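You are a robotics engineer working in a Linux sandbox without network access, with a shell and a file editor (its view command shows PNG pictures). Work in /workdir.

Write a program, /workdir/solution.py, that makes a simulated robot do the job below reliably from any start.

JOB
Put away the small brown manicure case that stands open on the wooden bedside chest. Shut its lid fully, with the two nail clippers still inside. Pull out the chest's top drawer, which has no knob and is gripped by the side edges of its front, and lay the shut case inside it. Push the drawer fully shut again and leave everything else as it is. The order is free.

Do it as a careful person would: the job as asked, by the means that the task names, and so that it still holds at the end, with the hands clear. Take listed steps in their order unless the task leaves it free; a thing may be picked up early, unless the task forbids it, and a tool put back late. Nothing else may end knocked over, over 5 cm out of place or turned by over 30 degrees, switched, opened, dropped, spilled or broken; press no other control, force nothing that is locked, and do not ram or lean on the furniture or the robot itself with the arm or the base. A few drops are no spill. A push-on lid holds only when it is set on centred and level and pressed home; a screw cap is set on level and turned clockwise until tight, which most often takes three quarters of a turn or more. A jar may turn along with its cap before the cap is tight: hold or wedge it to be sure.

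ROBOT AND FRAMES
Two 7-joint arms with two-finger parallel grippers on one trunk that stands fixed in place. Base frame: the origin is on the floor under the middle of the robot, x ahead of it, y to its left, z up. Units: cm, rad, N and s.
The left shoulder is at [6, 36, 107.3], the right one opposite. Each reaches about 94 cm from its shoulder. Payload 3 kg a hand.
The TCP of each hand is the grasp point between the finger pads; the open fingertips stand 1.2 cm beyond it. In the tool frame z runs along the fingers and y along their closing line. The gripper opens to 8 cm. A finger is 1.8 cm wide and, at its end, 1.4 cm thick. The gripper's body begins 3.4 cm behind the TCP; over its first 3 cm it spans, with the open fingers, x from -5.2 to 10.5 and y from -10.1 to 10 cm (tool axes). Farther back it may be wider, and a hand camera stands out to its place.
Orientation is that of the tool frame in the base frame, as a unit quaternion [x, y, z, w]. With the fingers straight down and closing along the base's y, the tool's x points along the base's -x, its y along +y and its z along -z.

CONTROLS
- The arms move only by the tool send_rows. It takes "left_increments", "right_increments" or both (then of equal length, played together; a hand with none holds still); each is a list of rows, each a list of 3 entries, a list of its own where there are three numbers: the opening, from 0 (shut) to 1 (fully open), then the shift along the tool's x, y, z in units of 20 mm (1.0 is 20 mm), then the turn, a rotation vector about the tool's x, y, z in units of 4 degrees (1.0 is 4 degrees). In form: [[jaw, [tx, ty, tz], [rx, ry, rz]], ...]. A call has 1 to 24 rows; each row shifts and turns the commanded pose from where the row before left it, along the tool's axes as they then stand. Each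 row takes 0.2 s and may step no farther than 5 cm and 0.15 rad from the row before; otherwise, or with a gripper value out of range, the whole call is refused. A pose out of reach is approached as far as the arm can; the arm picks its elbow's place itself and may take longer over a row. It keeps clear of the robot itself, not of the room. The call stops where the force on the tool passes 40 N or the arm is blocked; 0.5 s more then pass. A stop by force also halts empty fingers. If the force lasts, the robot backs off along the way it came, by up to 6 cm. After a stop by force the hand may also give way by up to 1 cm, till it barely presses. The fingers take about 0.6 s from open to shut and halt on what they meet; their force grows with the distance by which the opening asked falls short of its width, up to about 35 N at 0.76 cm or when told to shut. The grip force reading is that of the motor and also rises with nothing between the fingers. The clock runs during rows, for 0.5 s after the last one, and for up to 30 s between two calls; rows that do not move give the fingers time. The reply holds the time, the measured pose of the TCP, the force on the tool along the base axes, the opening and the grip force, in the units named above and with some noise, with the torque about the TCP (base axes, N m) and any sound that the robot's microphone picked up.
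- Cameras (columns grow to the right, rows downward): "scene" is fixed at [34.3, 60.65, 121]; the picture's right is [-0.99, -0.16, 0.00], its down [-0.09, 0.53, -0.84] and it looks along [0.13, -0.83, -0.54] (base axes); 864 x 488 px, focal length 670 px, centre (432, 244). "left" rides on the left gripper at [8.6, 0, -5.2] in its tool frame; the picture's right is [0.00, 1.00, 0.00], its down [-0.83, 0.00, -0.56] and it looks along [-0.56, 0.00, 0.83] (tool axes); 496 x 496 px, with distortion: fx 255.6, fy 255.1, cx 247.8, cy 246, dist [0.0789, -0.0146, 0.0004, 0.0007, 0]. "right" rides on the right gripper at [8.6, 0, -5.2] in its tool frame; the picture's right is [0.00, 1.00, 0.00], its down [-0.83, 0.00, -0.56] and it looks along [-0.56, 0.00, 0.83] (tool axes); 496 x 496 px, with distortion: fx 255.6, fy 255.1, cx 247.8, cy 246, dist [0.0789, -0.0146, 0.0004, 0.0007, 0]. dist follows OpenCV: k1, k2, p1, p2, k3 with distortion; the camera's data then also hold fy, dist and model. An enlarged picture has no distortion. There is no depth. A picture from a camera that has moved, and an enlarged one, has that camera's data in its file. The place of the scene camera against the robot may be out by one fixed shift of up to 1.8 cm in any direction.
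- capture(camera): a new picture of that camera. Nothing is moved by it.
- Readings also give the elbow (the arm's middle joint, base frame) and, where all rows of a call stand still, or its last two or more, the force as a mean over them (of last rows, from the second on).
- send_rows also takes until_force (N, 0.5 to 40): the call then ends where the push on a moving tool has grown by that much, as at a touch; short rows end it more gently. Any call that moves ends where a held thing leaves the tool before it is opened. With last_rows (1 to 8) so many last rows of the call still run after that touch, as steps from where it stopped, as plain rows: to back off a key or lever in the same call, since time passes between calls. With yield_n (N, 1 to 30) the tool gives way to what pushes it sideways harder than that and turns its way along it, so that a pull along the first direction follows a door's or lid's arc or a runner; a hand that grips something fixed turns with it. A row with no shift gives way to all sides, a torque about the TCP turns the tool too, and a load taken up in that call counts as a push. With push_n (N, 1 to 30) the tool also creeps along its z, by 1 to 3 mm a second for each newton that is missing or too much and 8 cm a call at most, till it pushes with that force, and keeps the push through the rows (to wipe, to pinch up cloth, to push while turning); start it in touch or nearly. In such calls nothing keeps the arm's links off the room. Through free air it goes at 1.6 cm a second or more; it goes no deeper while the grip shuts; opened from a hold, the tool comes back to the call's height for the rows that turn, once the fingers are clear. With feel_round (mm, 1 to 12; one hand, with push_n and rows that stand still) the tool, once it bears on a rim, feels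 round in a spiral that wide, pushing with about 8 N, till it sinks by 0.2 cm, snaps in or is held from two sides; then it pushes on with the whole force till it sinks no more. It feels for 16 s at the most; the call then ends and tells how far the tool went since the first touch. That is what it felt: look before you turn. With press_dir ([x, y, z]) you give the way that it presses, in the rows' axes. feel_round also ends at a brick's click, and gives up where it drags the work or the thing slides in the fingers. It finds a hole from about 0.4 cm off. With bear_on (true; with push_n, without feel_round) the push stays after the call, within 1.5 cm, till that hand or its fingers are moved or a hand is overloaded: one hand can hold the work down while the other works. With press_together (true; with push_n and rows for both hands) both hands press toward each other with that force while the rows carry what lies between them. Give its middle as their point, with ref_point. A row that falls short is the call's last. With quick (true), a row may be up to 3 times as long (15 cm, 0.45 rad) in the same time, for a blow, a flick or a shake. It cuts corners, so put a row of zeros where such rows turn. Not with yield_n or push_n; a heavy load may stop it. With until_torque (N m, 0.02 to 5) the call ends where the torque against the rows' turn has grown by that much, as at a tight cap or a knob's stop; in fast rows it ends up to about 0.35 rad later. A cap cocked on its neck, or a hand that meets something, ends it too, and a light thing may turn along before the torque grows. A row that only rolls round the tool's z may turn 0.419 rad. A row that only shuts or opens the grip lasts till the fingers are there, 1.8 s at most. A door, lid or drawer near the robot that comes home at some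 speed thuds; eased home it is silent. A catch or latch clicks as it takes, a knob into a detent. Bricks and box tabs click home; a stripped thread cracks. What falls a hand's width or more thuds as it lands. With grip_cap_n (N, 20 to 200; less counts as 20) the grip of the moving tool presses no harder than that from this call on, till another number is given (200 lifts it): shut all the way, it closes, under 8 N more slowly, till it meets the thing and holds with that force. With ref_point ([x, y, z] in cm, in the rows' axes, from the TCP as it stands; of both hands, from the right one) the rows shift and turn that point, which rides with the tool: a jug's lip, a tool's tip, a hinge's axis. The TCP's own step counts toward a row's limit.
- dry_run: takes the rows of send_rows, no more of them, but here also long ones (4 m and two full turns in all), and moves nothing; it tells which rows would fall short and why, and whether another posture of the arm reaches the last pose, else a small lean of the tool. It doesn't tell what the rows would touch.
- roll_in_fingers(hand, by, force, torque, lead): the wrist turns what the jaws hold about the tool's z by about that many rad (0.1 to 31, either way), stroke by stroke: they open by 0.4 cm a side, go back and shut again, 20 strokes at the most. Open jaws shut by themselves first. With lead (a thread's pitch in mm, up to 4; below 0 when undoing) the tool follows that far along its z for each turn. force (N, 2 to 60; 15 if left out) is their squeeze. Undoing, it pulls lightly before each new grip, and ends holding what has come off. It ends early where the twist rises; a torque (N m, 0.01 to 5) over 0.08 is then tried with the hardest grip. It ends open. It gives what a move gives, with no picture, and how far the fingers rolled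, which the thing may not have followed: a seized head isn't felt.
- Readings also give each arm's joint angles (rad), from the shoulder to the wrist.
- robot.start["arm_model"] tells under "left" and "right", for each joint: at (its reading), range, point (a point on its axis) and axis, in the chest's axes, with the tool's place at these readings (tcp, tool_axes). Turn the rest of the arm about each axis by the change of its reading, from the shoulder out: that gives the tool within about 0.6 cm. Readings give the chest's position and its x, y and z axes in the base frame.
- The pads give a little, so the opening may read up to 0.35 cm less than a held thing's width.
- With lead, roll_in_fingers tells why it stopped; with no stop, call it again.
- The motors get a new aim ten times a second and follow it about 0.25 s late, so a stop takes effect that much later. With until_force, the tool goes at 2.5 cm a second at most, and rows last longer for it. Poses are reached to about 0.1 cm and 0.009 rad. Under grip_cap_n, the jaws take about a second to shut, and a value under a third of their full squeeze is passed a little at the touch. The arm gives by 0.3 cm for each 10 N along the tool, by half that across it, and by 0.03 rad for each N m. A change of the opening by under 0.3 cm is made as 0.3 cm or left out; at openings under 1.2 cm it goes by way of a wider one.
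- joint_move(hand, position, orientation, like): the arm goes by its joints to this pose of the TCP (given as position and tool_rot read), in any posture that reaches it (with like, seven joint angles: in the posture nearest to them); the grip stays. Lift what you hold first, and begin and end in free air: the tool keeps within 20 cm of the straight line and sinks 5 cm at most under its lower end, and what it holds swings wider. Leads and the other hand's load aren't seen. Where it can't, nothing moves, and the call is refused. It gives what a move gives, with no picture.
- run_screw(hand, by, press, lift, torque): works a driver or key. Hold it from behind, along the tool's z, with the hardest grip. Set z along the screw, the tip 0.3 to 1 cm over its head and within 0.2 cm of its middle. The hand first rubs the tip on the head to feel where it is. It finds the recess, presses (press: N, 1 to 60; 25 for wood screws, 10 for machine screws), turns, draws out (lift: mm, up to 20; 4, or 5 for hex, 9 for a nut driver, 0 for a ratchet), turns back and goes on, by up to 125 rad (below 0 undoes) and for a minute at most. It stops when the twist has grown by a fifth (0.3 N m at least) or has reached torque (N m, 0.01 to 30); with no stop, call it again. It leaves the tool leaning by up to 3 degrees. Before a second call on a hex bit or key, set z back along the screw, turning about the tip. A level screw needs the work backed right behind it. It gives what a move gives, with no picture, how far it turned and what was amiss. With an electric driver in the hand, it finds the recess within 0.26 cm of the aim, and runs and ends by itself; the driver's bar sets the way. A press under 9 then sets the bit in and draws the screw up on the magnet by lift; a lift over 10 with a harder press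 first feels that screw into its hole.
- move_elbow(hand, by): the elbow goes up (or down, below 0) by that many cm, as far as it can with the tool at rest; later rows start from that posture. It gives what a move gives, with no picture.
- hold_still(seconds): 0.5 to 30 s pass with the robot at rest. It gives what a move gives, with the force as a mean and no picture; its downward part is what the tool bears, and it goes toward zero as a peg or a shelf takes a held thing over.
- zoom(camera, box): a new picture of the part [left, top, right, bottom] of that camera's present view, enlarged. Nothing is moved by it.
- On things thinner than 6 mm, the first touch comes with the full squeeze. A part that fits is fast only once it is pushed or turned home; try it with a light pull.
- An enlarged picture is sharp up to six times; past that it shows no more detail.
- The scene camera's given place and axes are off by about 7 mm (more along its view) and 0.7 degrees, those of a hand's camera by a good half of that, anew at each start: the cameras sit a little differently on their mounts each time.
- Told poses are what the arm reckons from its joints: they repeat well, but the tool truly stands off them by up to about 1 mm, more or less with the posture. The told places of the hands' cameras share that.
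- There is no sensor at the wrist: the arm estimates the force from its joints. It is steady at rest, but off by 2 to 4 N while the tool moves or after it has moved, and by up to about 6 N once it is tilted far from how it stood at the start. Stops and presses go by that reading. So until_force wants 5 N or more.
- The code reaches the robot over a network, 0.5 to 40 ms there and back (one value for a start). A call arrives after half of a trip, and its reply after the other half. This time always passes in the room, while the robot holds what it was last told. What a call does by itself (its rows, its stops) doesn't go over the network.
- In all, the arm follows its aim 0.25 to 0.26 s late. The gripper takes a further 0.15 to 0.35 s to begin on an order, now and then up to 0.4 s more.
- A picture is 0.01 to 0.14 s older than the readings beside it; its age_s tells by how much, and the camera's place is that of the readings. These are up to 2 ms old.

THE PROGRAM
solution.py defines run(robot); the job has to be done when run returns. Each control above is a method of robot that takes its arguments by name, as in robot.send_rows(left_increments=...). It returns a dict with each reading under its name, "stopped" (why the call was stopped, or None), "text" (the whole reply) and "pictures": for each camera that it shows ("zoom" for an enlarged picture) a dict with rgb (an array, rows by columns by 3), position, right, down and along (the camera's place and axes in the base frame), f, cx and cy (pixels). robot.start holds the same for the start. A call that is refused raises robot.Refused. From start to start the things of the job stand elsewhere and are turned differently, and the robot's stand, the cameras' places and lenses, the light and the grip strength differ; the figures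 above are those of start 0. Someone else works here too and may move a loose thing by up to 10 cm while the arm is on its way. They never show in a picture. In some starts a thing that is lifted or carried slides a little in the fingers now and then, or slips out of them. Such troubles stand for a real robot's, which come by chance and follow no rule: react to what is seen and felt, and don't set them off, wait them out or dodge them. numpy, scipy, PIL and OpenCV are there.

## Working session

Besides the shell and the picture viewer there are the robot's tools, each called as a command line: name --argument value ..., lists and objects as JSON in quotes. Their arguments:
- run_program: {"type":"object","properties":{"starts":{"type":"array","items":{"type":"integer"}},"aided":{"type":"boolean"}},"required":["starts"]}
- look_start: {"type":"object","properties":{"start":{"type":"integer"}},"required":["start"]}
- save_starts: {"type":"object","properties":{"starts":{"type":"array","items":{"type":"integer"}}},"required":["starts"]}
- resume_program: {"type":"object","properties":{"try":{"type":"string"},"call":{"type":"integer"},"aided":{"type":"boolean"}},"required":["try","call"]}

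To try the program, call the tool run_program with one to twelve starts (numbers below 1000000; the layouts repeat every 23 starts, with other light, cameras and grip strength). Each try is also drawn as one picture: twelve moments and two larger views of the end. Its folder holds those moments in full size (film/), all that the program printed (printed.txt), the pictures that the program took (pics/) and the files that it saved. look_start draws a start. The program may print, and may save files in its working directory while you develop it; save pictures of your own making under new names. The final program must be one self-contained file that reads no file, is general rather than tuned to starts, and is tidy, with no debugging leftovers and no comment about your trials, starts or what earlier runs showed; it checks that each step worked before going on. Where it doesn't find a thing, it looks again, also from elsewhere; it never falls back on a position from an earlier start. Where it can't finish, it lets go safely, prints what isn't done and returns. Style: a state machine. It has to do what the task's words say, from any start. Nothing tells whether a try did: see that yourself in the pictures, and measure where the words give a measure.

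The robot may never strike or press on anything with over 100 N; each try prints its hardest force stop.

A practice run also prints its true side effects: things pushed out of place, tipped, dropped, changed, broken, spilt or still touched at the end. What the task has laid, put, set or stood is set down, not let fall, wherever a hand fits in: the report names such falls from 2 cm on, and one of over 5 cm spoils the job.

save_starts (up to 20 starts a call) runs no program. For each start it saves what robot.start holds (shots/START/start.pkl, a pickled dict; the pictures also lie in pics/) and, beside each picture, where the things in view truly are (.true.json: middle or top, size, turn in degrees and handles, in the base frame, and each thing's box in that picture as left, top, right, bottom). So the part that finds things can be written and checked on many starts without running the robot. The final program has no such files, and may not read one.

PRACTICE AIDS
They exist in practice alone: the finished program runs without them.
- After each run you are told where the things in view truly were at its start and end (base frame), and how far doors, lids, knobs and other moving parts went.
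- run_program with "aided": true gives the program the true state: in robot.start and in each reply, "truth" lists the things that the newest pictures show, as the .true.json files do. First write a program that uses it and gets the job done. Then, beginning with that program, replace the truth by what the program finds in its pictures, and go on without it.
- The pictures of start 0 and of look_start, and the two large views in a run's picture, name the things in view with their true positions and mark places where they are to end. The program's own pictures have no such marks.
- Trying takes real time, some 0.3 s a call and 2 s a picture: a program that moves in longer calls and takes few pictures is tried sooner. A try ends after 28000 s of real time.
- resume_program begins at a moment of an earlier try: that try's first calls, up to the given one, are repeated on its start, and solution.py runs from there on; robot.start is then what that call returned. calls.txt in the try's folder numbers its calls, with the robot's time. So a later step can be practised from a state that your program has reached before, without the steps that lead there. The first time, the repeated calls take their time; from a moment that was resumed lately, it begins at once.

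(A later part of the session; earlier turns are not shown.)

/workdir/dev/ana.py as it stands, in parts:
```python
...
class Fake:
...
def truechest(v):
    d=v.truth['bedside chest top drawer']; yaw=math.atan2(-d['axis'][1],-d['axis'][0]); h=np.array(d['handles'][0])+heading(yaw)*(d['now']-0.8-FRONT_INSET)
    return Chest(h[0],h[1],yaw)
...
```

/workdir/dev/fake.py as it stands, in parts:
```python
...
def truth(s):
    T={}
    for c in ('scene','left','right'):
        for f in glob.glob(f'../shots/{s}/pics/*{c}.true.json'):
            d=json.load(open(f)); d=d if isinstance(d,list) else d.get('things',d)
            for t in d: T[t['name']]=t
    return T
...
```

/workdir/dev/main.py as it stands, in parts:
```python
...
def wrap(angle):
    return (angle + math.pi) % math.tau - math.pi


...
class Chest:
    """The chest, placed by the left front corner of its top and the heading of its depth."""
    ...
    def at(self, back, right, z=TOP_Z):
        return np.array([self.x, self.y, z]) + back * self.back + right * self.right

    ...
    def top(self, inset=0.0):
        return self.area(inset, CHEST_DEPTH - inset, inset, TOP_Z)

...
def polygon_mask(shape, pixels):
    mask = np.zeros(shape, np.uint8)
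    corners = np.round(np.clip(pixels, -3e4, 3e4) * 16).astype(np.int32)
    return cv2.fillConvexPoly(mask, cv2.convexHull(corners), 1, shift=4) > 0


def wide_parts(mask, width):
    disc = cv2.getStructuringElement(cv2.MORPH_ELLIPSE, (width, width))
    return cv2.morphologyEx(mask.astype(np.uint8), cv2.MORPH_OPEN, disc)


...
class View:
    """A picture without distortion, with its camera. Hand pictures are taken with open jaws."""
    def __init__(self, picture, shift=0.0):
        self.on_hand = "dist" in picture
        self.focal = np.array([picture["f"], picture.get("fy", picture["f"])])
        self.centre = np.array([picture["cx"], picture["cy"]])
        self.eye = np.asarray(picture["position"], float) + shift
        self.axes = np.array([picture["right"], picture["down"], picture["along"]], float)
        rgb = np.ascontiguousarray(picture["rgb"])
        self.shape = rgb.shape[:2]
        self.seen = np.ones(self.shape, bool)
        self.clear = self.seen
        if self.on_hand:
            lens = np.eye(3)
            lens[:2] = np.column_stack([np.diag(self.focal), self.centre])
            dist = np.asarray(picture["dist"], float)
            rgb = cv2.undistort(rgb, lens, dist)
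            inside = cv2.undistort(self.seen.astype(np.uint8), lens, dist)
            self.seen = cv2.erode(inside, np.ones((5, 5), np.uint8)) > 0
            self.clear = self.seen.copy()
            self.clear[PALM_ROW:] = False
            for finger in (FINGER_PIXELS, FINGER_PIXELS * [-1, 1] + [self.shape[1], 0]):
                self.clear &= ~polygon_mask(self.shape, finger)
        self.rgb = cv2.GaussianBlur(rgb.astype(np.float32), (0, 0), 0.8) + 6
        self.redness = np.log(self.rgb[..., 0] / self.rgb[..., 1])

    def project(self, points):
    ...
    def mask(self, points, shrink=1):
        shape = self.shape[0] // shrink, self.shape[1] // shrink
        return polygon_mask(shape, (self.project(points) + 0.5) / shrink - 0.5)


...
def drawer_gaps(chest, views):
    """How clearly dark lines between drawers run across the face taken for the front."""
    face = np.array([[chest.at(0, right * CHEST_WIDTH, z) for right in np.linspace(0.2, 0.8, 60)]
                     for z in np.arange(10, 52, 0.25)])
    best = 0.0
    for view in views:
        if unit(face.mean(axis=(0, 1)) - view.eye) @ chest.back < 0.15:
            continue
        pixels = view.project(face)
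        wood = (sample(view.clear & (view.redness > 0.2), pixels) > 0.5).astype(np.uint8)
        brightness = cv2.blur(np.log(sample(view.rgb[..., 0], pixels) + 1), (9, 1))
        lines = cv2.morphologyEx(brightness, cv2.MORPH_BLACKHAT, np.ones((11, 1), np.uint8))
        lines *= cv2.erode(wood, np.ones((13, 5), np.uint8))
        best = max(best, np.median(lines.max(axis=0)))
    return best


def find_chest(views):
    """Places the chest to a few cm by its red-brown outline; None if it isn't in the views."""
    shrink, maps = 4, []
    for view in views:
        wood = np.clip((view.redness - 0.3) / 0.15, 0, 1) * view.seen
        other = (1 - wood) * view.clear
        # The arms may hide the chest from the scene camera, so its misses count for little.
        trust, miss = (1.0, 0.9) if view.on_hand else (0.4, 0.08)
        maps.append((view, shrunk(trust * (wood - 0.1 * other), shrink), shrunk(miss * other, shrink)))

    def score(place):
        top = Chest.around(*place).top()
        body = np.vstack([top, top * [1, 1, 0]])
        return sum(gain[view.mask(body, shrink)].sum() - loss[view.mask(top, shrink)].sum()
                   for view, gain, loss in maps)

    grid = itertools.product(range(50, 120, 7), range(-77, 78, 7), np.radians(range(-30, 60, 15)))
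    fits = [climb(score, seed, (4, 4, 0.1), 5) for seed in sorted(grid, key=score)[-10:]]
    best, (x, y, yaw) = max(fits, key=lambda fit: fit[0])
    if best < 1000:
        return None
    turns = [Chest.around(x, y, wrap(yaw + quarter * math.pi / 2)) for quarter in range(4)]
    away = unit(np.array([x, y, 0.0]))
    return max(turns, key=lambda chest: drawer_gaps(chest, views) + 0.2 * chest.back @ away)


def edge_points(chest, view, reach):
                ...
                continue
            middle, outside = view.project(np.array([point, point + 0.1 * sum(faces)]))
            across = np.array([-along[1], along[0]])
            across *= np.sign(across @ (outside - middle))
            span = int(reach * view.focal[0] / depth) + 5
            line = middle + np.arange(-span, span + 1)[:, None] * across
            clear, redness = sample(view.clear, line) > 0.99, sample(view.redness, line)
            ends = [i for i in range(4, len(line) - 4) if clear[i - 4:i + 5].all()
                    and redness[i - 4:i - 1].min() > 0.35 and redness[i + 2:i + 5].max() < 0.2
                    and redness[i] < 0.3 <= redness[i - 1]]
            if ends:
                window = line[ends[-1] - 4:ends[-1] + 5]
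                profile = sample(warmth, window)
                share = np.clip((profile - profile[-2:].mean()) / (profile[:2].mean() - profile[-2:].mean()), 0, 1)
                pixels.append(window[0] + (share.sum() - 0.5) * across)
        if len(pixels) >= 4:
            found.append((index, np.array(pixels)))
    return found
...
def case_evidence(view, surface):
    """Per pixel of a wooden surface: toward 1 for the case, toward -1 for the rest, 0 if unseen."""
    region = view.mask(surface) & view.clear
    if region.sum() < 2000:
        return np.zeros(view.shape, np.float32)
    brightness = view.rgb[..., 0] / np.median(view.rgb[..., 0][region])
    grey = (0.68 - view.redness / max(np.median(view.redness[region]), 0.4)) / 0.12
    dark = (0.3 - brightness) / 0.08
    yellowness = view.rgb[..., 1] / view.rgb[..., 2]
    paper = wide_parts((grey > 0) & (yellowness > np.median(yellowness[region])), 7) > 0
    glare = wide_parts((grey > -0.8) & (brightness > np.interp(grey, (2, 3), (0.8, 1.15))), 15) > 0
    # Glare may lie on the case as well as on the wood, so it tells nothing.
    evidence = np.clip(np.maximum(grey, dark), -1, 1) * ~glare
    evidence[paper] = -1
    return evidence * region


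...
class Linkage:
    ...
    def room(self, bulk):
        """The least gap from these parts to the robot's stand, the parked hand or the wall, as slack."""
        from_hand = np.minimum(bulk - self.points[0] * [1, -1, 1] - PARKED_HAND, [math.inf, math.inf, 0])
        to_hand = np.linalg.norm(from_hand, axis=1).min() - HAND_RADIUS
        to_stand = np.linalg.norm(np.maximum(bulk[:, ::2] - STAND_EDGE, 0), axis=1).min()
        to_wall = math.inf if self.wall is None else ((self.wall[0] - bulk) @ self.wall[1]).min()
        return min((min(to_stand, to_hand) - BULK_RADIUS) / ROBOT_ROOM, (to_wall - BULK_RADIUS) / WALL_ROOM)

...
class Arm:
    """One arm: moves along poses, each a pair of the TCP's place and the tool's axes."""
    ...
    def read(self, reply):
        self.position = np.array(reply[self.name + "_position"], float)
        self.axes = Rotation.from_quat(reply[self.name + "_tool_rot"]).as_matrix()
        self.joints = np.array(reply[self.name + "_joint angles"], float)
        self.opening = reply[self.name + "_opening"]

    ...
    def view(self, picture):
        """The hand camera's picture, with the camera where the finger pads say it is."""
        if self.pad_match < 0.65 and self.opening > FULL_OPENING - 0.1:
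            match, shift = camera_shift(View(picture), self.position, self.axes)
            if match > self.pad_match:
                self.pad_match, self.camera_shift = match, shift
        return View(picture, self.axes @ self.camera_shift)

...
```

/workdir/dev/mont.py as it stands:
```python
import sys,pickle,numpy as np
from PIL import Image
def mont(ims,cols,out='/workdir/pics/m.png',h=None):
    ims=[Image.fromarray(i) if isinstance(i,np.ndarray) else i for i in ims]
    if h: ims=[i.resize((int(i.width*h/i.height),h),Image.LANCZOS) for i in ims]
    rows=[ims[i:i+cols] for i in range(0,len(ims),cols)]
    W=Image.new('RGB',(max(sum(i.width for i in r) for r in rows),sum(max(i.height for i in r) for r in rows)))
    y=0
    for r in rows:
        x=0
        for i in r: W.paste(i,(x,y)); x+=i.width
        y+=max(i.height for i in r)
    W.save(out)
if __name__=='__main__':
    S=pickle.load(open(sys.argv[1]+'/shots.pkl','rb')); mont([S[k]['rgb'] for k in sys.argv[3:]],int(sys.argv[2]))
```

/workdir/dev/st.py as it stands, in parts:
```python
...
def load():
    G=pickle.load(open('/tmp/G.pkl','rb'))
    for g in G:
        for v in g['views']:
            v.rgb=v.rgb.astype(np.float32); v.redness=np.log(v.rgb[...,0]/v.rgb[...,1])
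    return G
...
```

```bash
cd /workdir/dev; cp main.py main_v4.py; cat > starts.py <<'E'
# all start pictures (saved starts and logged runs) with the true chest by layout
from ana import *
import os
from fake import truth
CH={}
for s in range(23):
    class v: truth=truth(s)
    try: c=truechest(v); o=c.at(0,-0.7); CH[s]=Chest(o[0],o[1],c.yaw)
    except KeyError: pass
def all_starts():
    S={}
    for f in glob.glob('../shots/*/start.pkl'): S[int(f.split('/')[2])]=f
    for f in glob.glob('../runs/*/log.pkl'): S.setdefault(int(f.split('/')[2].split('start')[1]),f)
    return dict(sorted(S.items()))
def load_start(f):
    d=pickle.load(open(f,'rb')); return d.get('start',d) if 'log' in d else d
E
cat > t6.py <<'E'
from starts import *
print(len(CH))
rows=[]
for s,f in all_starts().items():
    st=load_start(f); t=CH[s%23]
    for cam in ('scene','left','right'):
        v=View(st['pictures'][cam]); top=v.mask(t.top(2))&v.clear
        body=v.mask(np.vstack([t.top(-2),t.top(-2)*[1,1,0]]))
        fr=v.mask(np.array([t.at(0,r,z) for r in (3,45) for z in (10,55)]))&v.clear&~v.mask(t.top(-2))
        if (v.eye-t.at(0,0))@t.back>-3: fr[:]=False
        bg=v.clear&~body
        med=lambda m,a=v.redness: float(np.median(a[m])) if m.sum()>1500 else np.nan
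        fing=(v.seen&~v.clear&(v.rgb.min(axis=2)>60)); 
        rows.append((s,cam!='scene',med(top),med(fr),med(bg),med(fing),med(top,v.rgb[...,0]),med(fr,v.rgb[...,0])))
A=np.array(rows,float); np.save('/tmp/A.npy',A)
print(len(A)//3)
for h in (0,1):
    B=A[A[:,1]==h]; print('hand' if h else 'scene','top front bg finger Rtop Rfront | top-bg front-bg top-fing front-fing')
    print(np.nanpercentile(np.column_stack([B[:,2:],B[:,2]-B[:,4],B[:,3]-B[:,4],B[:,2]-B[:,5],B[:,3]-B[:,5]]),[0,2,10,50,90,100],axis=0))
print(A[A[:,0]==309]); B=A[A[:,1]==1]; print(B[np.argsort(B[:,2])[:10]])
E
python t6.py 2>&1 | grep -v -i warn
```

```text
  return fnb._ureduce(a,
23
147
scene top front bg finger Rtop Rfront | top-bg front-bg top-fing front-fing
[[ -0.07  -0.1   -0.2     nan  73.81  35.41   0.01   0.05    nan    nan]
 [ -0.03  -0.02  -0.15    nan  79.68  38.54   0.03   0.07    nan    nan]
 [  0.42   0.05  -0.12    nan  85.76  41.89   0.51   0.15    nan    nan]
 [  0.51   0.28  -0.07    nan  97.57  58.38   0.59   0.38    nan    nan]
 [  0.56   0.55  -0.03    nan 116.12  89.6    0.61   0.64    nan    nan]
 [  0.69   0.61   0.11    nan 184.61 158.69   0.62   0.67    nan    nan]]
hand top front bg finger Rtop Rfront | top-bg front-bg top-fing front-fing
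[[  0.12  -0.05  -0.21  -0.22  36.37  31.4    0.18   0.11   0.22   0.12]
 [  0.42   0.04  -0.15  -0.15  65.3   38.98   0.52   0.13   0.52   0.14]
 [  0.45   0.1   -0.12  -0.13  78.92  43.42   0.55   0.16   0.56   0.19]
 [  0.51   0.24  -0.07  -0.09  94.82  62.14   0.58   0.32   0.6    0.33]
 [  0.55   0.46  -0.02  -0.04 115.7   84.67   0.6    0.54   0.62   0.56]
 [  0.68   0.58   0.13   0.11 143.62 164.7    0.63   0.65   0.65   0.66]]
[[309.     0.     0.55   0.24  -0.04    nan  87.75  60.98]
 [309.     1.     0.4   -0.05  -0.19  -0.22  69.12  69.96]
 [309.     1.     0.42   0.22  -0.15  -0.15  76.07  54.71]]
[[643.     1.     0.12   0.48  -0.06  -0.1   43.48  55.53]
 [304.     1.     0.12   0.5   -0.07  -0.1   54.17  39.26]
 [ 45.     1.     0.14   0.54  -0.11  -0.12  36.37  49.78]
 [604.     1.     0.35   0.04  -0.21  -0.22  76.76  72.84]
 [309.     1.     0.4   -0.05  -0.19  -0.22  69.12  69.96]
 [620.     1.     0.41   0.37  -0.15  -0.16  73.86  50.09]
 [309.     1.     0.42   0.22  -0.15  -0.15  76.07  54.71]
 [659.     1.     0.42   0.4   -0.12  -0.15  76.98  41.82]
 [104.     1.     0.42   0.34  -0.11  -0.12  86.14  57.5 ]
 [ 35.     1.     0.42   0.22  -0.14  -0.14  81.21  62.42]]
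```

```bash
cd /workdir/dev; python - <<'E'
s=open('main.py').read()
def rep(a,b):
    global s
    assert s.count(a)==1,a
    s=s.replace(a,b)
rep('''        self.redness = np.log(self.rgb[..., 0] / self.rgb[..., 1])
''','''        # Redness is measured against the grey things in view: the hand's own fingers, else the room.
        redness = np.log(self.rgb[..., 0] / self.rgb[..., 1])
        greys = redness[self.seen & ~self.clear] if self.on_hand else redness.ravel()
        self.redness = redness - np.median(greys[greys < np.percentile(greys, 20) + 0.2])
''')
rep("view.redness > 0.2)","view.redness > 0.28)")
rep('''        wood = np.clip((view.redness - 0.3) / 0.15, 0, 1) * view.seen
        other = (1 - wood) * view.clear
''','''        wood = np.clip((view.redness - 0.3) / 0.15, 0, 1) * view.seen
        # What a piece of wood encloses may be glare or lie on it.
        other = view.clear.copy()
        for outline in cv2.findContours(wide_parts(wood > 0.5, 9), cv2.RETR_EXTERNAL, cv2.CHAIN_APPROX_SIMPLE)[0]:
            other &= ~polygon_mask(view.shape, outline[:, 0])
''')
rep('''redness[i - 4:i - 1].min() > 0.35 and redness[i + 2:i + 5].max() < 0.2
                    and redness[i] < 0.3 <= redness[i - 1]]''','''redness[i - 4:i - 1].min() > 0.44 and redness[i + 2:i + 5].max() < 0.29
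                    and redness[i] < 0.39 <= redness[i - 1]]''')
rep("grey = (0.68 - view.redness / max(np.median(view.redness[region]), 0.4)) / 0.12","grey = (0.725 - view.redness / max(np.median(view.redness[region]), 0.5)) / 0.1")
open('main.py','w').write(s)
E
cat > evc.py <<'E'
# coarse chest fit from the start pictures, old against new, with extra colour casts
import sys,importlib,copy
from starts import *
M=importlib.import_module(sys.argv[1]); casts=eval(sys.argv[2])
def tint(p,k):
    if not k: return p
    p=dict(p); p['rgb']=np.clip(p['rgb']*np.exp([k,0,-k]),0,255).astype(np.uint8); return p
def one(a):
    s,f,k=a; st=load_start(f); t=CH[s%23]
    arms=[M.Arm(Fake(st),n) for n in ('left','right')]
    R=[M.View(tint(st['pictures']['scene'],k))]+[a.view(tint(st['pictures'][a.name],k)) for a in arms]
    c=M.find_chest(R)
    if c is None: return (s,99,99,99)
    d=c.at(12,24)-t.at(12,24); return (s,d@t.back,d@t.right,math.degrees(wrap(c.yaw-t.yaw)))
if __name__=='__main__':
    from multiprocessing import Pool
    for k in casts:
        with Pool(4) as P: A=np.array(P.map(one,[(s,f,k) for s,f in all_starts().items()]))
        print('cast',k,'back,right,yaw pct',np.percentile(abs(A[:,1:]),[50,90,97,100],axis=0).T.round(1).tolist())
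        print('  bad',A[(abs(A[:,1:3]).max(axis=1)>5)|(abs(A[:,3])>10)].round(0).astype(int).tolist())
E
time python evc.py main_v4 "[0]"; time python evc.py main "[0,-0.1]"
```

```text
cast 0 back,right,yaw pct [[0.5, 3.0, 8.1, 14.0], [0.2, 0.6, 0.9, 5.7], [0.7, 1.7, 2.7, 15.4]]
  bad [[33, 9, 0, 0], [47, 8, 0, 1], [56, 9, 0, 0], [102, 9, 0, 1], [309, 9, 1, -4], [604, 14, 0, 0], [647, 7, 0, 1], [652, 4, 6, 15]]
cast 0 back,right,yaw pct [[0.4, 1.3, 2.2, 3.3], [0.2, 0.5, 0.8, 1.3], [0.4, 1.2, 2.2, 5.1]]
  bad []
cast -0.1 back,right,yaw pct [[0.4, 1.3, 2.2, 3.3], [0.2, 0.5, 0.7, 1.0], [0.4, 1.2, 2.2, 5.1]]
  bad []
real	0m48.617s
user	1m33.688s
sys	0m2.281s

real	1m38.965s
user	3m11.022s
sys	0m3.772s
```

```bash
cd /workdir/dev; ls; wc -l main.py; sed -n 1,420p main.py
```

```text
ana.py
dbg.py
ds.py
e1.py
e2.py
ev.py
evc.py
fake.py
geo.py
inj.py
k2.py
k3.py
k4.py
k5.py
k6.py
kin.py
lib0.py
main.py
main_v1.py
main_v2.py
main_v3.py
main_v4.py
mkinj.py
mont.py
moved.py
mv.py
o.txt
p_base.py
probe.py
st.py
st.txt
starts.py
summ.py
t1.py
t2.py
t3.py
t4.py
t5.py
t6.py
t_chest.py
t_dims.py
t_pad.py
t_pad2.py
v1.py
v2.py
1101 main.py
"""Shuts the manicure case, lays it in the chest's top drawer and pushes the drawer home.

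Lengths are in cm, angles in rad and forces in N; places are in the robot's base frame.
"""
import itertools
import math
from typing import NamedTuple

import cv2
import numpy as np
from scipy.ndimage import map_coordinates
from scipy.optimize import least_squares
from scipy.spatial.transform import Rotation

UP = np.array([0.0, 0.0, 1.0])

# The chest.
TOP_Z = 59.1
CHEST_WIDTH = 48.0
CHEST_DEPTH = 49.4
FRONT_INSET = 0.2           # the drawer's face lies this far behind the top's edge
SIDE_INSET = 0.2            # and its side edges this far inside the top's
FRONT_THICKNESS = 1.6
GROOVE_DEPTH = 1.4          # of the finger groove behind the front's side edge
DRAWER_WALL = 4.5           # from the chest's side to the drawer's inside
DRAWER_FLOOR_Z = 44.3
WALL_GAP = 10.0             # from the chest's right side to the room's wall

# The case.
CASE_LENGTH = 10.65
CASE_WIDTH = 6.25
CASE_CORNER = 1.4
CASE_HEIGHT = 2.1
CASE_BEVEL = 0.28
HINGE_BACK = 3.2            # from the case's middle
HINGE_Z = 1.0
LID_LENGTH = HINGE_BACK + CASE_WIDTH / 2

# The arms, and their hands in tool axes.
WRIST_BACK = 20.7
WRIST_ASIDE = 8.8
MAX_STRETCH = 72.0          # from shoulder to wrist
GOOD_SLACK = 0.18           # left to the joints' ends, or as much before a dead point
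LEAST_SLACK = 0.07
WALL_ROOM = 15.0            # the gaps to the wall and to the robot itself that count as one rad
ROBOT_ROOM = 6.0
PARKED_HAND = np.array([38.0, 0.0, -15.0])     # from its shoulder
HAND_RADIUS = 14.0          # with the margin that the robot keeps from it
STAND_EDGE = np.array([16.5, 75.5])     # x and z, with the margin that the robot keeps from it
BULK_RADIUS = 5.5           # of the balls that stand for the elbow, the wrist and the hand
JOINT_HALF_WIDTH = 6.5
HAND_BULK = np.array([(0, 5, -6), (0, -5, -6), (5.5, 0, -6)])
FULL_OPENING = 8.0
FULL_GRIP = 200.0           # lifts the cap on the grip's force
FINGERTIP = 1.2
FINGER_WIDTH = 1.8
PAD_OUTLINE = np.array([(0.84, 4.05, 0.94), (0.84, 4.96, 0.94), (0.84, 4.96, -0.54),
                        (-0.96, 4.96, -0.54), (-0.96, 4.05, -0.54)])
PAD_NORMALS = np.array([(0, 0, 1), (0, 1, 0), (0, 0.7, -0.7), (0, 0, -1)])
FINGER_PIXELS = np.array([(90, 305), (170, 305), (170, 425), (70, 500), (0, 500), (0, 390)])
PALM_ROW = 450
HAND_HULL = np.array([(x, y, z) for x, half in ((-5.2, 2.5), (-3.2, 10.2), (3.2, 10.2), (10.6, 1.5))
                      for y in (-half, half) for z in (-3.4, -10.0)])

# How the job is done.
TRAVEL_Z = TOP_Z + 14
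SWING_Z = TOP_Z + 22        # where an arm may change its posture
FIRST_PULL = 7.0            # from here on, upright fingers fit behind the drawer's front
FULL_PULL = 25.0
EDGE_TOP_Z = 56.2
EDGE_OPENING = 2.8
EDGE_GRIP = 20.0
CLASP_OFFSET = 2.1          # the fingers take the case this far from its clasp button
GRASP_HEIGHT = FINGERTIP + 0.35
CARRY_LIFT = 2.5
AJAR_ANGLE = math.radians(5)    # a lid that is not latched stands open farther than this
OPEN_ANGLE = math.radians(11)


class Setback(Exception):
    """A step did not work; the job goes on from a new look."""


# ---------------------------------------------------------------- geometry

def heading(angle):
    return np.array([math.cos(angle), math.sin(angle), 0.0])


def unit(vector):
    return vector / np.linalg.norm(vector)


def wrap(angle):
    return (angle + math.pi) % math.tau - math.pi


def turn(axis, angle):
    return Rotation.from_rotvec(np.asarray(axis) * angle).as_matrix()


def angle_between(first, second):
    return Rotation.from_matrix(first.T @ second).magnitude()


def pointing_down(yaw, lean=0.0):
    """Tool axes with the camera looking toward `yaw` and the fingers leaning that way."""
    return turn(UP, yaw) @ turn([0, 1, 0], -lean) @ np.diag([-1.0, 1.0, -1.0])


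def raised(pose, height):
    point, axes = pose
    return point + UP * max(0, height - point[2]), axes


def steps_along(start, poses, step, swing):
    """Poses on straight lines from `start` through `poses`, no farther apart than `step` and `swing`."""
    for (point, axes), (goal, goal_axes) in zip([start, *poses], poses):
        spin = Rotation.from_matrix(axes.T @ goal_axes).as_rotvec()
        count = max(1, math.ceil(max(np.linalg.norm(goal - point) / step, np.linalg.norm(spin) / swing)))
        for share in np.arange(1, count + 1) / count:
            yield point + share * (goal - point), axes @ turn(spin, share)


def finger_lead(axes, direction):
    """How far the fingertips' foremost corner stands ahead of the TCP in this direction."""
    x, _, z = direction @ axes
    return FINGERTIP * z + FINGER_WIDTH / 2 * abs(x)


def climb(score, start, steps, halvings):
    """Pattern search for the highest score; gives that score and its place."""
    place, steps = np.array(start, float), np.array(steps, float)
    best = score(place)
    for _ in range(halvings):
        moved = True
        while moved:
            moved = False
            for step in np.vstack([np.diag(steps), -np.diag(steps)]):
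                value = score(place + step) if step.any() else best
                if value > best:
                    place, best, moved = place + step, value, True
        steps /= 2
    return best, place


class Chest:
    """The chest, placed by the left front corner of its top and the heading of its depth."""

    def __init__(self, x, y, yaw):
        self.x, self.y, self.yaw = x, y, yaw
        self.back, self.right = heading(yaw), heading(yaw - math.pi / 2)

    @classmethod
    def around(cls, x, y, yaw):
        corner = cls(x, y, yaw).at(-CHEST_DEPTH / 2, -CHEST_WIDTH / 2)
        return cls(corner[0], corner[1], yaw)

    def at(self, back, right, z=TOP_Z):
        return np.array([self.x, self.y, z]) + back * self.back + right * self.right

    def area(self, front, rear, inset, z):
        return np.array([self.at(front, inset, z), self.at(front, CHEST_WIDTH - inset, z),
                         self.at(rear, CHEST_WIDTH - inset, z), self.at(rear, inset, z)])

    def top(self, inset=0.0):
        return self.area(inset, CHEST_DEPTH - inset, inset, TOP_Z)

    def drawer_floor(self, pulled):
        return self.area(FRONT_INSET + FRONT_THICKNESS - pulled, 0, DRAWER_WALL, DRAWER_FLOOR_Z)

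    def edges(self):
        """Each edge as its two ends and the normals of the two faces that meet in it."""
        top, normals = self.top(), (-self.back, self.right, self.back, -self.right)
        edges = [(top[i], top[(i + 1) % 4], UP, normals[i]) for i in range(4)]
        for right, normal in ((SIDE_INSET, -self.right), (CHEST_WIDTH - SIDE_INSET, self.right)):
            ends = [self.at(FRONT_INSET, right, z) for z in (DRAWER_FLOOR_Z, EDGE_TOP_Z - 0.6)]
            edges.append((*ends, -self.back, normal))
        return edges


CASE_OUTLINE = np.array([
    np.sign(heading(a)[:2]) * [CASE_WIDTH / 2 - CASE_CORNER, CASE_LENGTH / 2 - CASE_CORNER]
    + CASE_CORNER * heading(a)[:2] for a in np.radians(np.arange(11.25, 360, 22.5))])
HINGE_BOX = np.array(list(itertools.product((-3.4, -3.0), (-3.0, 3.0), (0.85, 1.2))))
CLASP_BOX = np.array(list(itertools.product((3.0, 3.6), (-0.55, 0.55), (0.7, 0.95))))


class Case(NamedTuple):
    """The case: its middle, the heading from hinge to clasp, the lid's angle, what it stands on."""
    x: float
    y: float
    yaw: float
    lid: float
    floor: float

    @property
    def middle(self):
        return np.array([self.x, self.y, self.floor])

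    def parts(self):
        """Points that span the tray, the lid, the hinge and the clasp button."""
        def ring(z, inset):
            size = np.array([CASE_WIDTH, CASE_LENGTH])
            return np.column_stack([CASE_OUTLINE * (1 - 2 * inset / size), np.full(len(CASE_OUTLINE), z)])

        hinge = np.array([-HINGE_BACK, 0, HINGE_Z])
        tray = np.vstack([ring(0.1, CASE_BEVEL), ring(HINGE_Z, 0)])
        lid = np.vstack([ring(HINGE_Z, 0), ring(CASE_HEIGHT, CASE_BEVEL)])
        lid = (lid - hinge) @ turn([0, 1, 0], -self.lid).T + hinge
        axes = turn(UP, self.yaw)
        return [part @ axes.T + self.middle for part in (tray, lid, HINGE_BOX, CLASP_BOX)]


# ---------------------------------------------------------------- seeing

def polygon_mask(shape, pixels):
    mask = np.zeros(shape, np.uint8)
    corners = np.round(np.clip(pixels, -3e4, 3e4) * 16).astype(np.int32)
    return cv2.fillConvexPoly(mask, cv2.convexHull(corners), 1, shift=4) > 0


def wide_parts(mask, width):
    disc = cv2.getStructuringElement(cv2.MORPH_ELLIPSE, (width, width))
    return cv2.morphologyEx(mask.astype(np.uint8), cv2.MORPH_OPEN, disc)


def sample(image, pixels):
    return map_coordinates(image.astype(np.float32, copy=False),
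                           [pixels[..., 1], pixels[..., 0]], order=1)


class View:
    """A picture without distortion, with its camera. Hand pictures are taken with open jaws."""

    def __init__(self, picture, shift=0.0):
        self.on_hand = "dist" in picture
        self.focal = np.array([picture["f"], picture.get("fy", picture["f"])])
        self.centre = np.array([picture["cx"], picture["cy"]])
        self.eye = np.asarray(picture["position"], float) + shift
        self.axes = np.array([picture["right"], picture["down"], picture["along"]], float)
        rgb = np.ascontiguousarray(picture["rgb"])
        self.shape = rgb.shape[:2]
        self.seen = np.ones(self.shape, bool)
        self.clear = self.seen
        if self.on_hand:
            lens = np.eye(3)
            lens[:2] = np.column_stack([np.diag(self.focal), self.centre])
            dist = np.asarray(picture["dist"], float)
            rgb = cv2.undistort(rgb, lens, dist)
            inside = cv2.undistort(self.seen.astype(np.uint8), lens, dist)
            self.seen = cv2.erode(inside, np.ones((5, 5), np.uint8)) > 0
            self.clear = self.seen.copy()
            self.clear[PALM_ROW:] = False
            for finger in (FINGER_PIXELS, FINGER_PIXELS * [-1, 1] + [self.shape[1], 0]):
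                self.clear &= ~polygon_mask(self.shape, finger)
        self.rgb = cv2.GaussianBlur(rgb.astype(np.float32), (0, 0), 0.8) + 6
        # Redness is measured against the grey things in view: the hand's own fingers, else the room.
        redness = np.log(self.rgb[..., 0] / self.rgb[..., 1])
        greys = redness[self.seen & ~self.clear] if self.on_hand else redness.ravel()
        self.redness = redness - np.median(greys[greys < np.percentile(greys, 20) + 0.2])

    def project(self, points):
        local = (points - self.eye) @ self.axes.T
        return local[..., :2] / np.maximum(local[..., 2:], 0.5) * self.focal + self.centre

    def on_level(self, pixel, z):
        ray = np.append((pixel - self.centre) / self.focal, 1) @ self.axes
        return self.eye + ray * (z - self.eye[2]) / ray[2]

    def mask(self, points, shrink=1):
        shape = self.shape[0] // shrink, self.shape[1] // shrink
        return polygon_mask(shape, (self.project(points) + 0.5) / shrink - 0.5)


def shrunk(image, shrink):
    size = image.shape[1] // shrink, image.shape[0] // shrink
    return cv2.resize(image.astype(np.float32), size, interpolation=cv2.INTER_AREA)


def camera_shift(view, position, axes):
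    """How far a hand camera sits off its told place (tool axes), from the dark finger pads.

    Gives how well the pads' outline matched, and the shift.
    """
    points = np.vstack([np.linspace(a, b, 8)[1:-1] for a, b in zip(PAD_OUTLINE, PAD_OUTLINE[1:])])
    normals = np.repeat(PAD_NORMALS, 6, axis=0)
    points, normals = (np.vstack([half, half * [1, -1, 1]]) for half in (points, normals))
    brightness = np.log(view.rgb.max(axis=2))

    def contrast(shift, width):
        outer, inner = (
            sample(brightness, view.project((points + side * normals - shift[..., None, :]) @ axes.T + position))
            for side in (width, -width))
        return np.tanh((outer - inner) / 0.8).mean(axis=-1)

    grid = np.array(list(itertools.product(np.linspace(-1.2, 1.2, 21), repeat=3)))
    start = grid[np.argmax(contrast(grid, 0.12))]
    return climb(lambda shift: contrast(shift, 0.06), start, (0.06, 0.06, 0.06), 4)


def drawer_gaps(chest, views):
    """How clearly dark lines between drawers run across the face taken for the front."""
    face = np.array([[chest.at(0, right * CHEST_WIDTH, z) for right in np.linspace(0.2, 0.8, 60)]
                     for z in np.arange(10, 52, 0.25)])
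    best = 0.0
    for view in views:
        if unit(face.mean(axis=(0, 1)) - view.eye) @ chest.back < 0.15:
            continue
        pixels = view.project(face)
        wood = (sample(view.clear & (view.redness > 0.28), pixels) > 0.5).astype(np.uint8)
        brightness = cv2.blur(np.log(sample(view.rgb[..., 0], pixels) + 1), (9, 1))
        lines = cv2.morphologyEx(brightness, cv2.MORPH_BLACKHAT, np.ones((11, 1), np.uint8))
        lines *= cv2.erode(wood, np.ones((13, 5), np.uint8))
        best = max(best, np.median(lines.max(axis=0)))
    return best


def find_chest(views):
    """Places the chest to a few cm by its red-brown outline; None if it isn't in the views."""
    shrink, maps = 4, []
    for view in views:
        wood = np.clip((view.redness - 0.3) / 0.15, 0, 1) * view.seen
        # What a piece of wood encloses may be glare or lie on it.
        other = view.clear.copy()
        for outline in cv2.findContours(wide_parts(wood > 0.5, 9), cv2.RETR_EXTERNAL, cv2.CHAIN_APPROX_SIMPLE)[0]:
            other &= ~polygon_mask(view.shape, outline[:, 0])
        # The arms may hide the chest from the scene camera, so its misses count for little.
        trust, miss = (1.0, 0.9) if view.on_hand else (0.4, 0.08)
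        maps.append((view, shrunk(trust * (wood - 0.1 * other), shrink), shrunk(miss * other, shrink)))

    def score(place):
        top = Chest.around(*place).top()
        body = np.vstack([top, top * [1, 1, 0]])
        return sum(gain[view.mask(body, shrink)].sum() - loss[view.mask(top, shrink)].sum()
                   for view, gain, loss in maps)

    grid = itertools.product(range(50, 120, 7), range(-77, 78, 7), np.radians(range(-30, 60, 15)))
    fits = [climb(score, seed, (4, 4, 0.1), 5) for seed in sorted(grid, key=score)[-10:]]
    best, (x, y, yaw) = max(fits, key=lambda fit: fit[0])
    if best < 1000:
        return None
    turns = [Chest.around(x, y, wrap(yaw + quarter * math.pi / 2)) for quarter in range(4)]
    away = unit(np.array([x, y, 0.0]))
    return max(turns, key=lambda chest: drawer_gaps(chest, views) + 0.2 * chest.back @ away)


def edge_points(chest, view, reach):
    """Where wood ends within `reach` of the chest's outline: (edge's index, pixels) pairs."""
    warmth = view.rgb[..., 0] - view.rgb[..., 1]
    found = []
    for index, (start, end, *faces) in enumerate(chest.edges()):
        heights = [(view.eye - start) @ face for face in faces]
        if min(heights) > -1 or max(heights) < 1:
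            continue
        along = unit(np.subtract(*view.project(np.array([end, start]))))
        pixels = []
        for point in np.linspace(start, end, 60)[2:-2]:
            depth = (point - view.eye) @ view.axes[2]
            if depth < 3:
                continue
            middle, outside = view.project(np.array([point, point + 0.1 * sum(faces)]))
            across = np.array([-along[1], along[0]])
            across *= np.sign(across @ (outside - middle))
            span = int(reach * view.focal[0] / depth) + 5
            line = middle + np.arange(-span, span + 1)[:, None] * across
            clear, redness = sample(view.clear, line) > 0.99, sample(view.redness, line)
            ends = [i for i in range(4, len(line) - 4) if clear[i - 4:i + 5].all()
                    and redness[i - 4:i - 1].min() > 0.44 and redness[i + 2:i + 5].max() < 0.29
                    and redness[i] < 0.39 <= redness[i - 1]]
            if ends:
                window = line[ends[-1] - 4:ends[-1] + 5]
                profile = sample(warmth, window)
                share = np.clip((profile - profile[-2:].mean()) / (profile[:2].mean() - profile[-2:].mean()), 0, 1)
                pixels.append(window[0] + (share.sum() - 0.5) * across)
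        if len(pixels) >= 4:
            found.append((index, np.array(pixels)))
    return found


def fit_chest(chest, views, reaches, leeway):
    """Fits the chest's outline to the wood's edges, with this much leeway in x, y and yaw.

    Gives the chest and the indices of the edges that agree with it.
    """
    agreeing = set()
    for reach in reaches:
        found = [(view, *edge) for view in views for edge in edge_points(chest, view, reach)]
        before = np.array([chest.x, chest.y, chest.yaw])

        def misses(place):
            edges, result = Chest(*place).edges(), []
            for view, index, pixels in found:
                plane = view.axes @ np.cross(*(end - view.eye for end in edges[index][:2]))
                offsets = (pixels - view.centre) / view.focal @ plane[:2] + plane[2]
                result.append(offsets / np.linalg.norm(plane[:2] / view.focal))
            return result

        def residuals(step):
            return np.concatenate([step, *misses(before + step * leeway)])

        place = before + least_squares(residuals, np.zeros(3), loss="soft_l1").x * leeway
        agreeing = {index for (_, index, _), miss in zip(found, misses(place)) if np.median(abs(miss)) < 5}
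        chest = Chest(*place)
    return chest, agreeing


def case_evidence(view, surface):
    """Per pixel of a wooden surface: toward 1 for the case, toward -1 for the rest, 0 if unseen."""
    region = view.mask(surface) & view.clear
    if region.sum() < 2000:
        return np.zeros(view.shape, np.float32)
    brightness = view.rgb[..., 0] / np.median(view.rgb[..., 0][region])
    grey = (0.725 - view.redness / max(np.median(view.redness[region]), 0.5)) / 0.1
    dark = (0.3 - brightness) / 0.08
    yellowness = view.rgb[..., 1] / view.rgb[..., 2]
    paper = wide_parts((grey > 0) & (yellowness > np.median(yellowness[region])), 7) > 0
    glare = wide_parts((grey > -0.8) & (brightness > np.interp(grey, (2, 3), (0.8, 1.15))), 15) > 0
    # Glare may lie on the case as well as on the wood, so it tells nothing.
    evidence = np.clip(np.maximum(grey, dark), -1, 1) * ~glare
```

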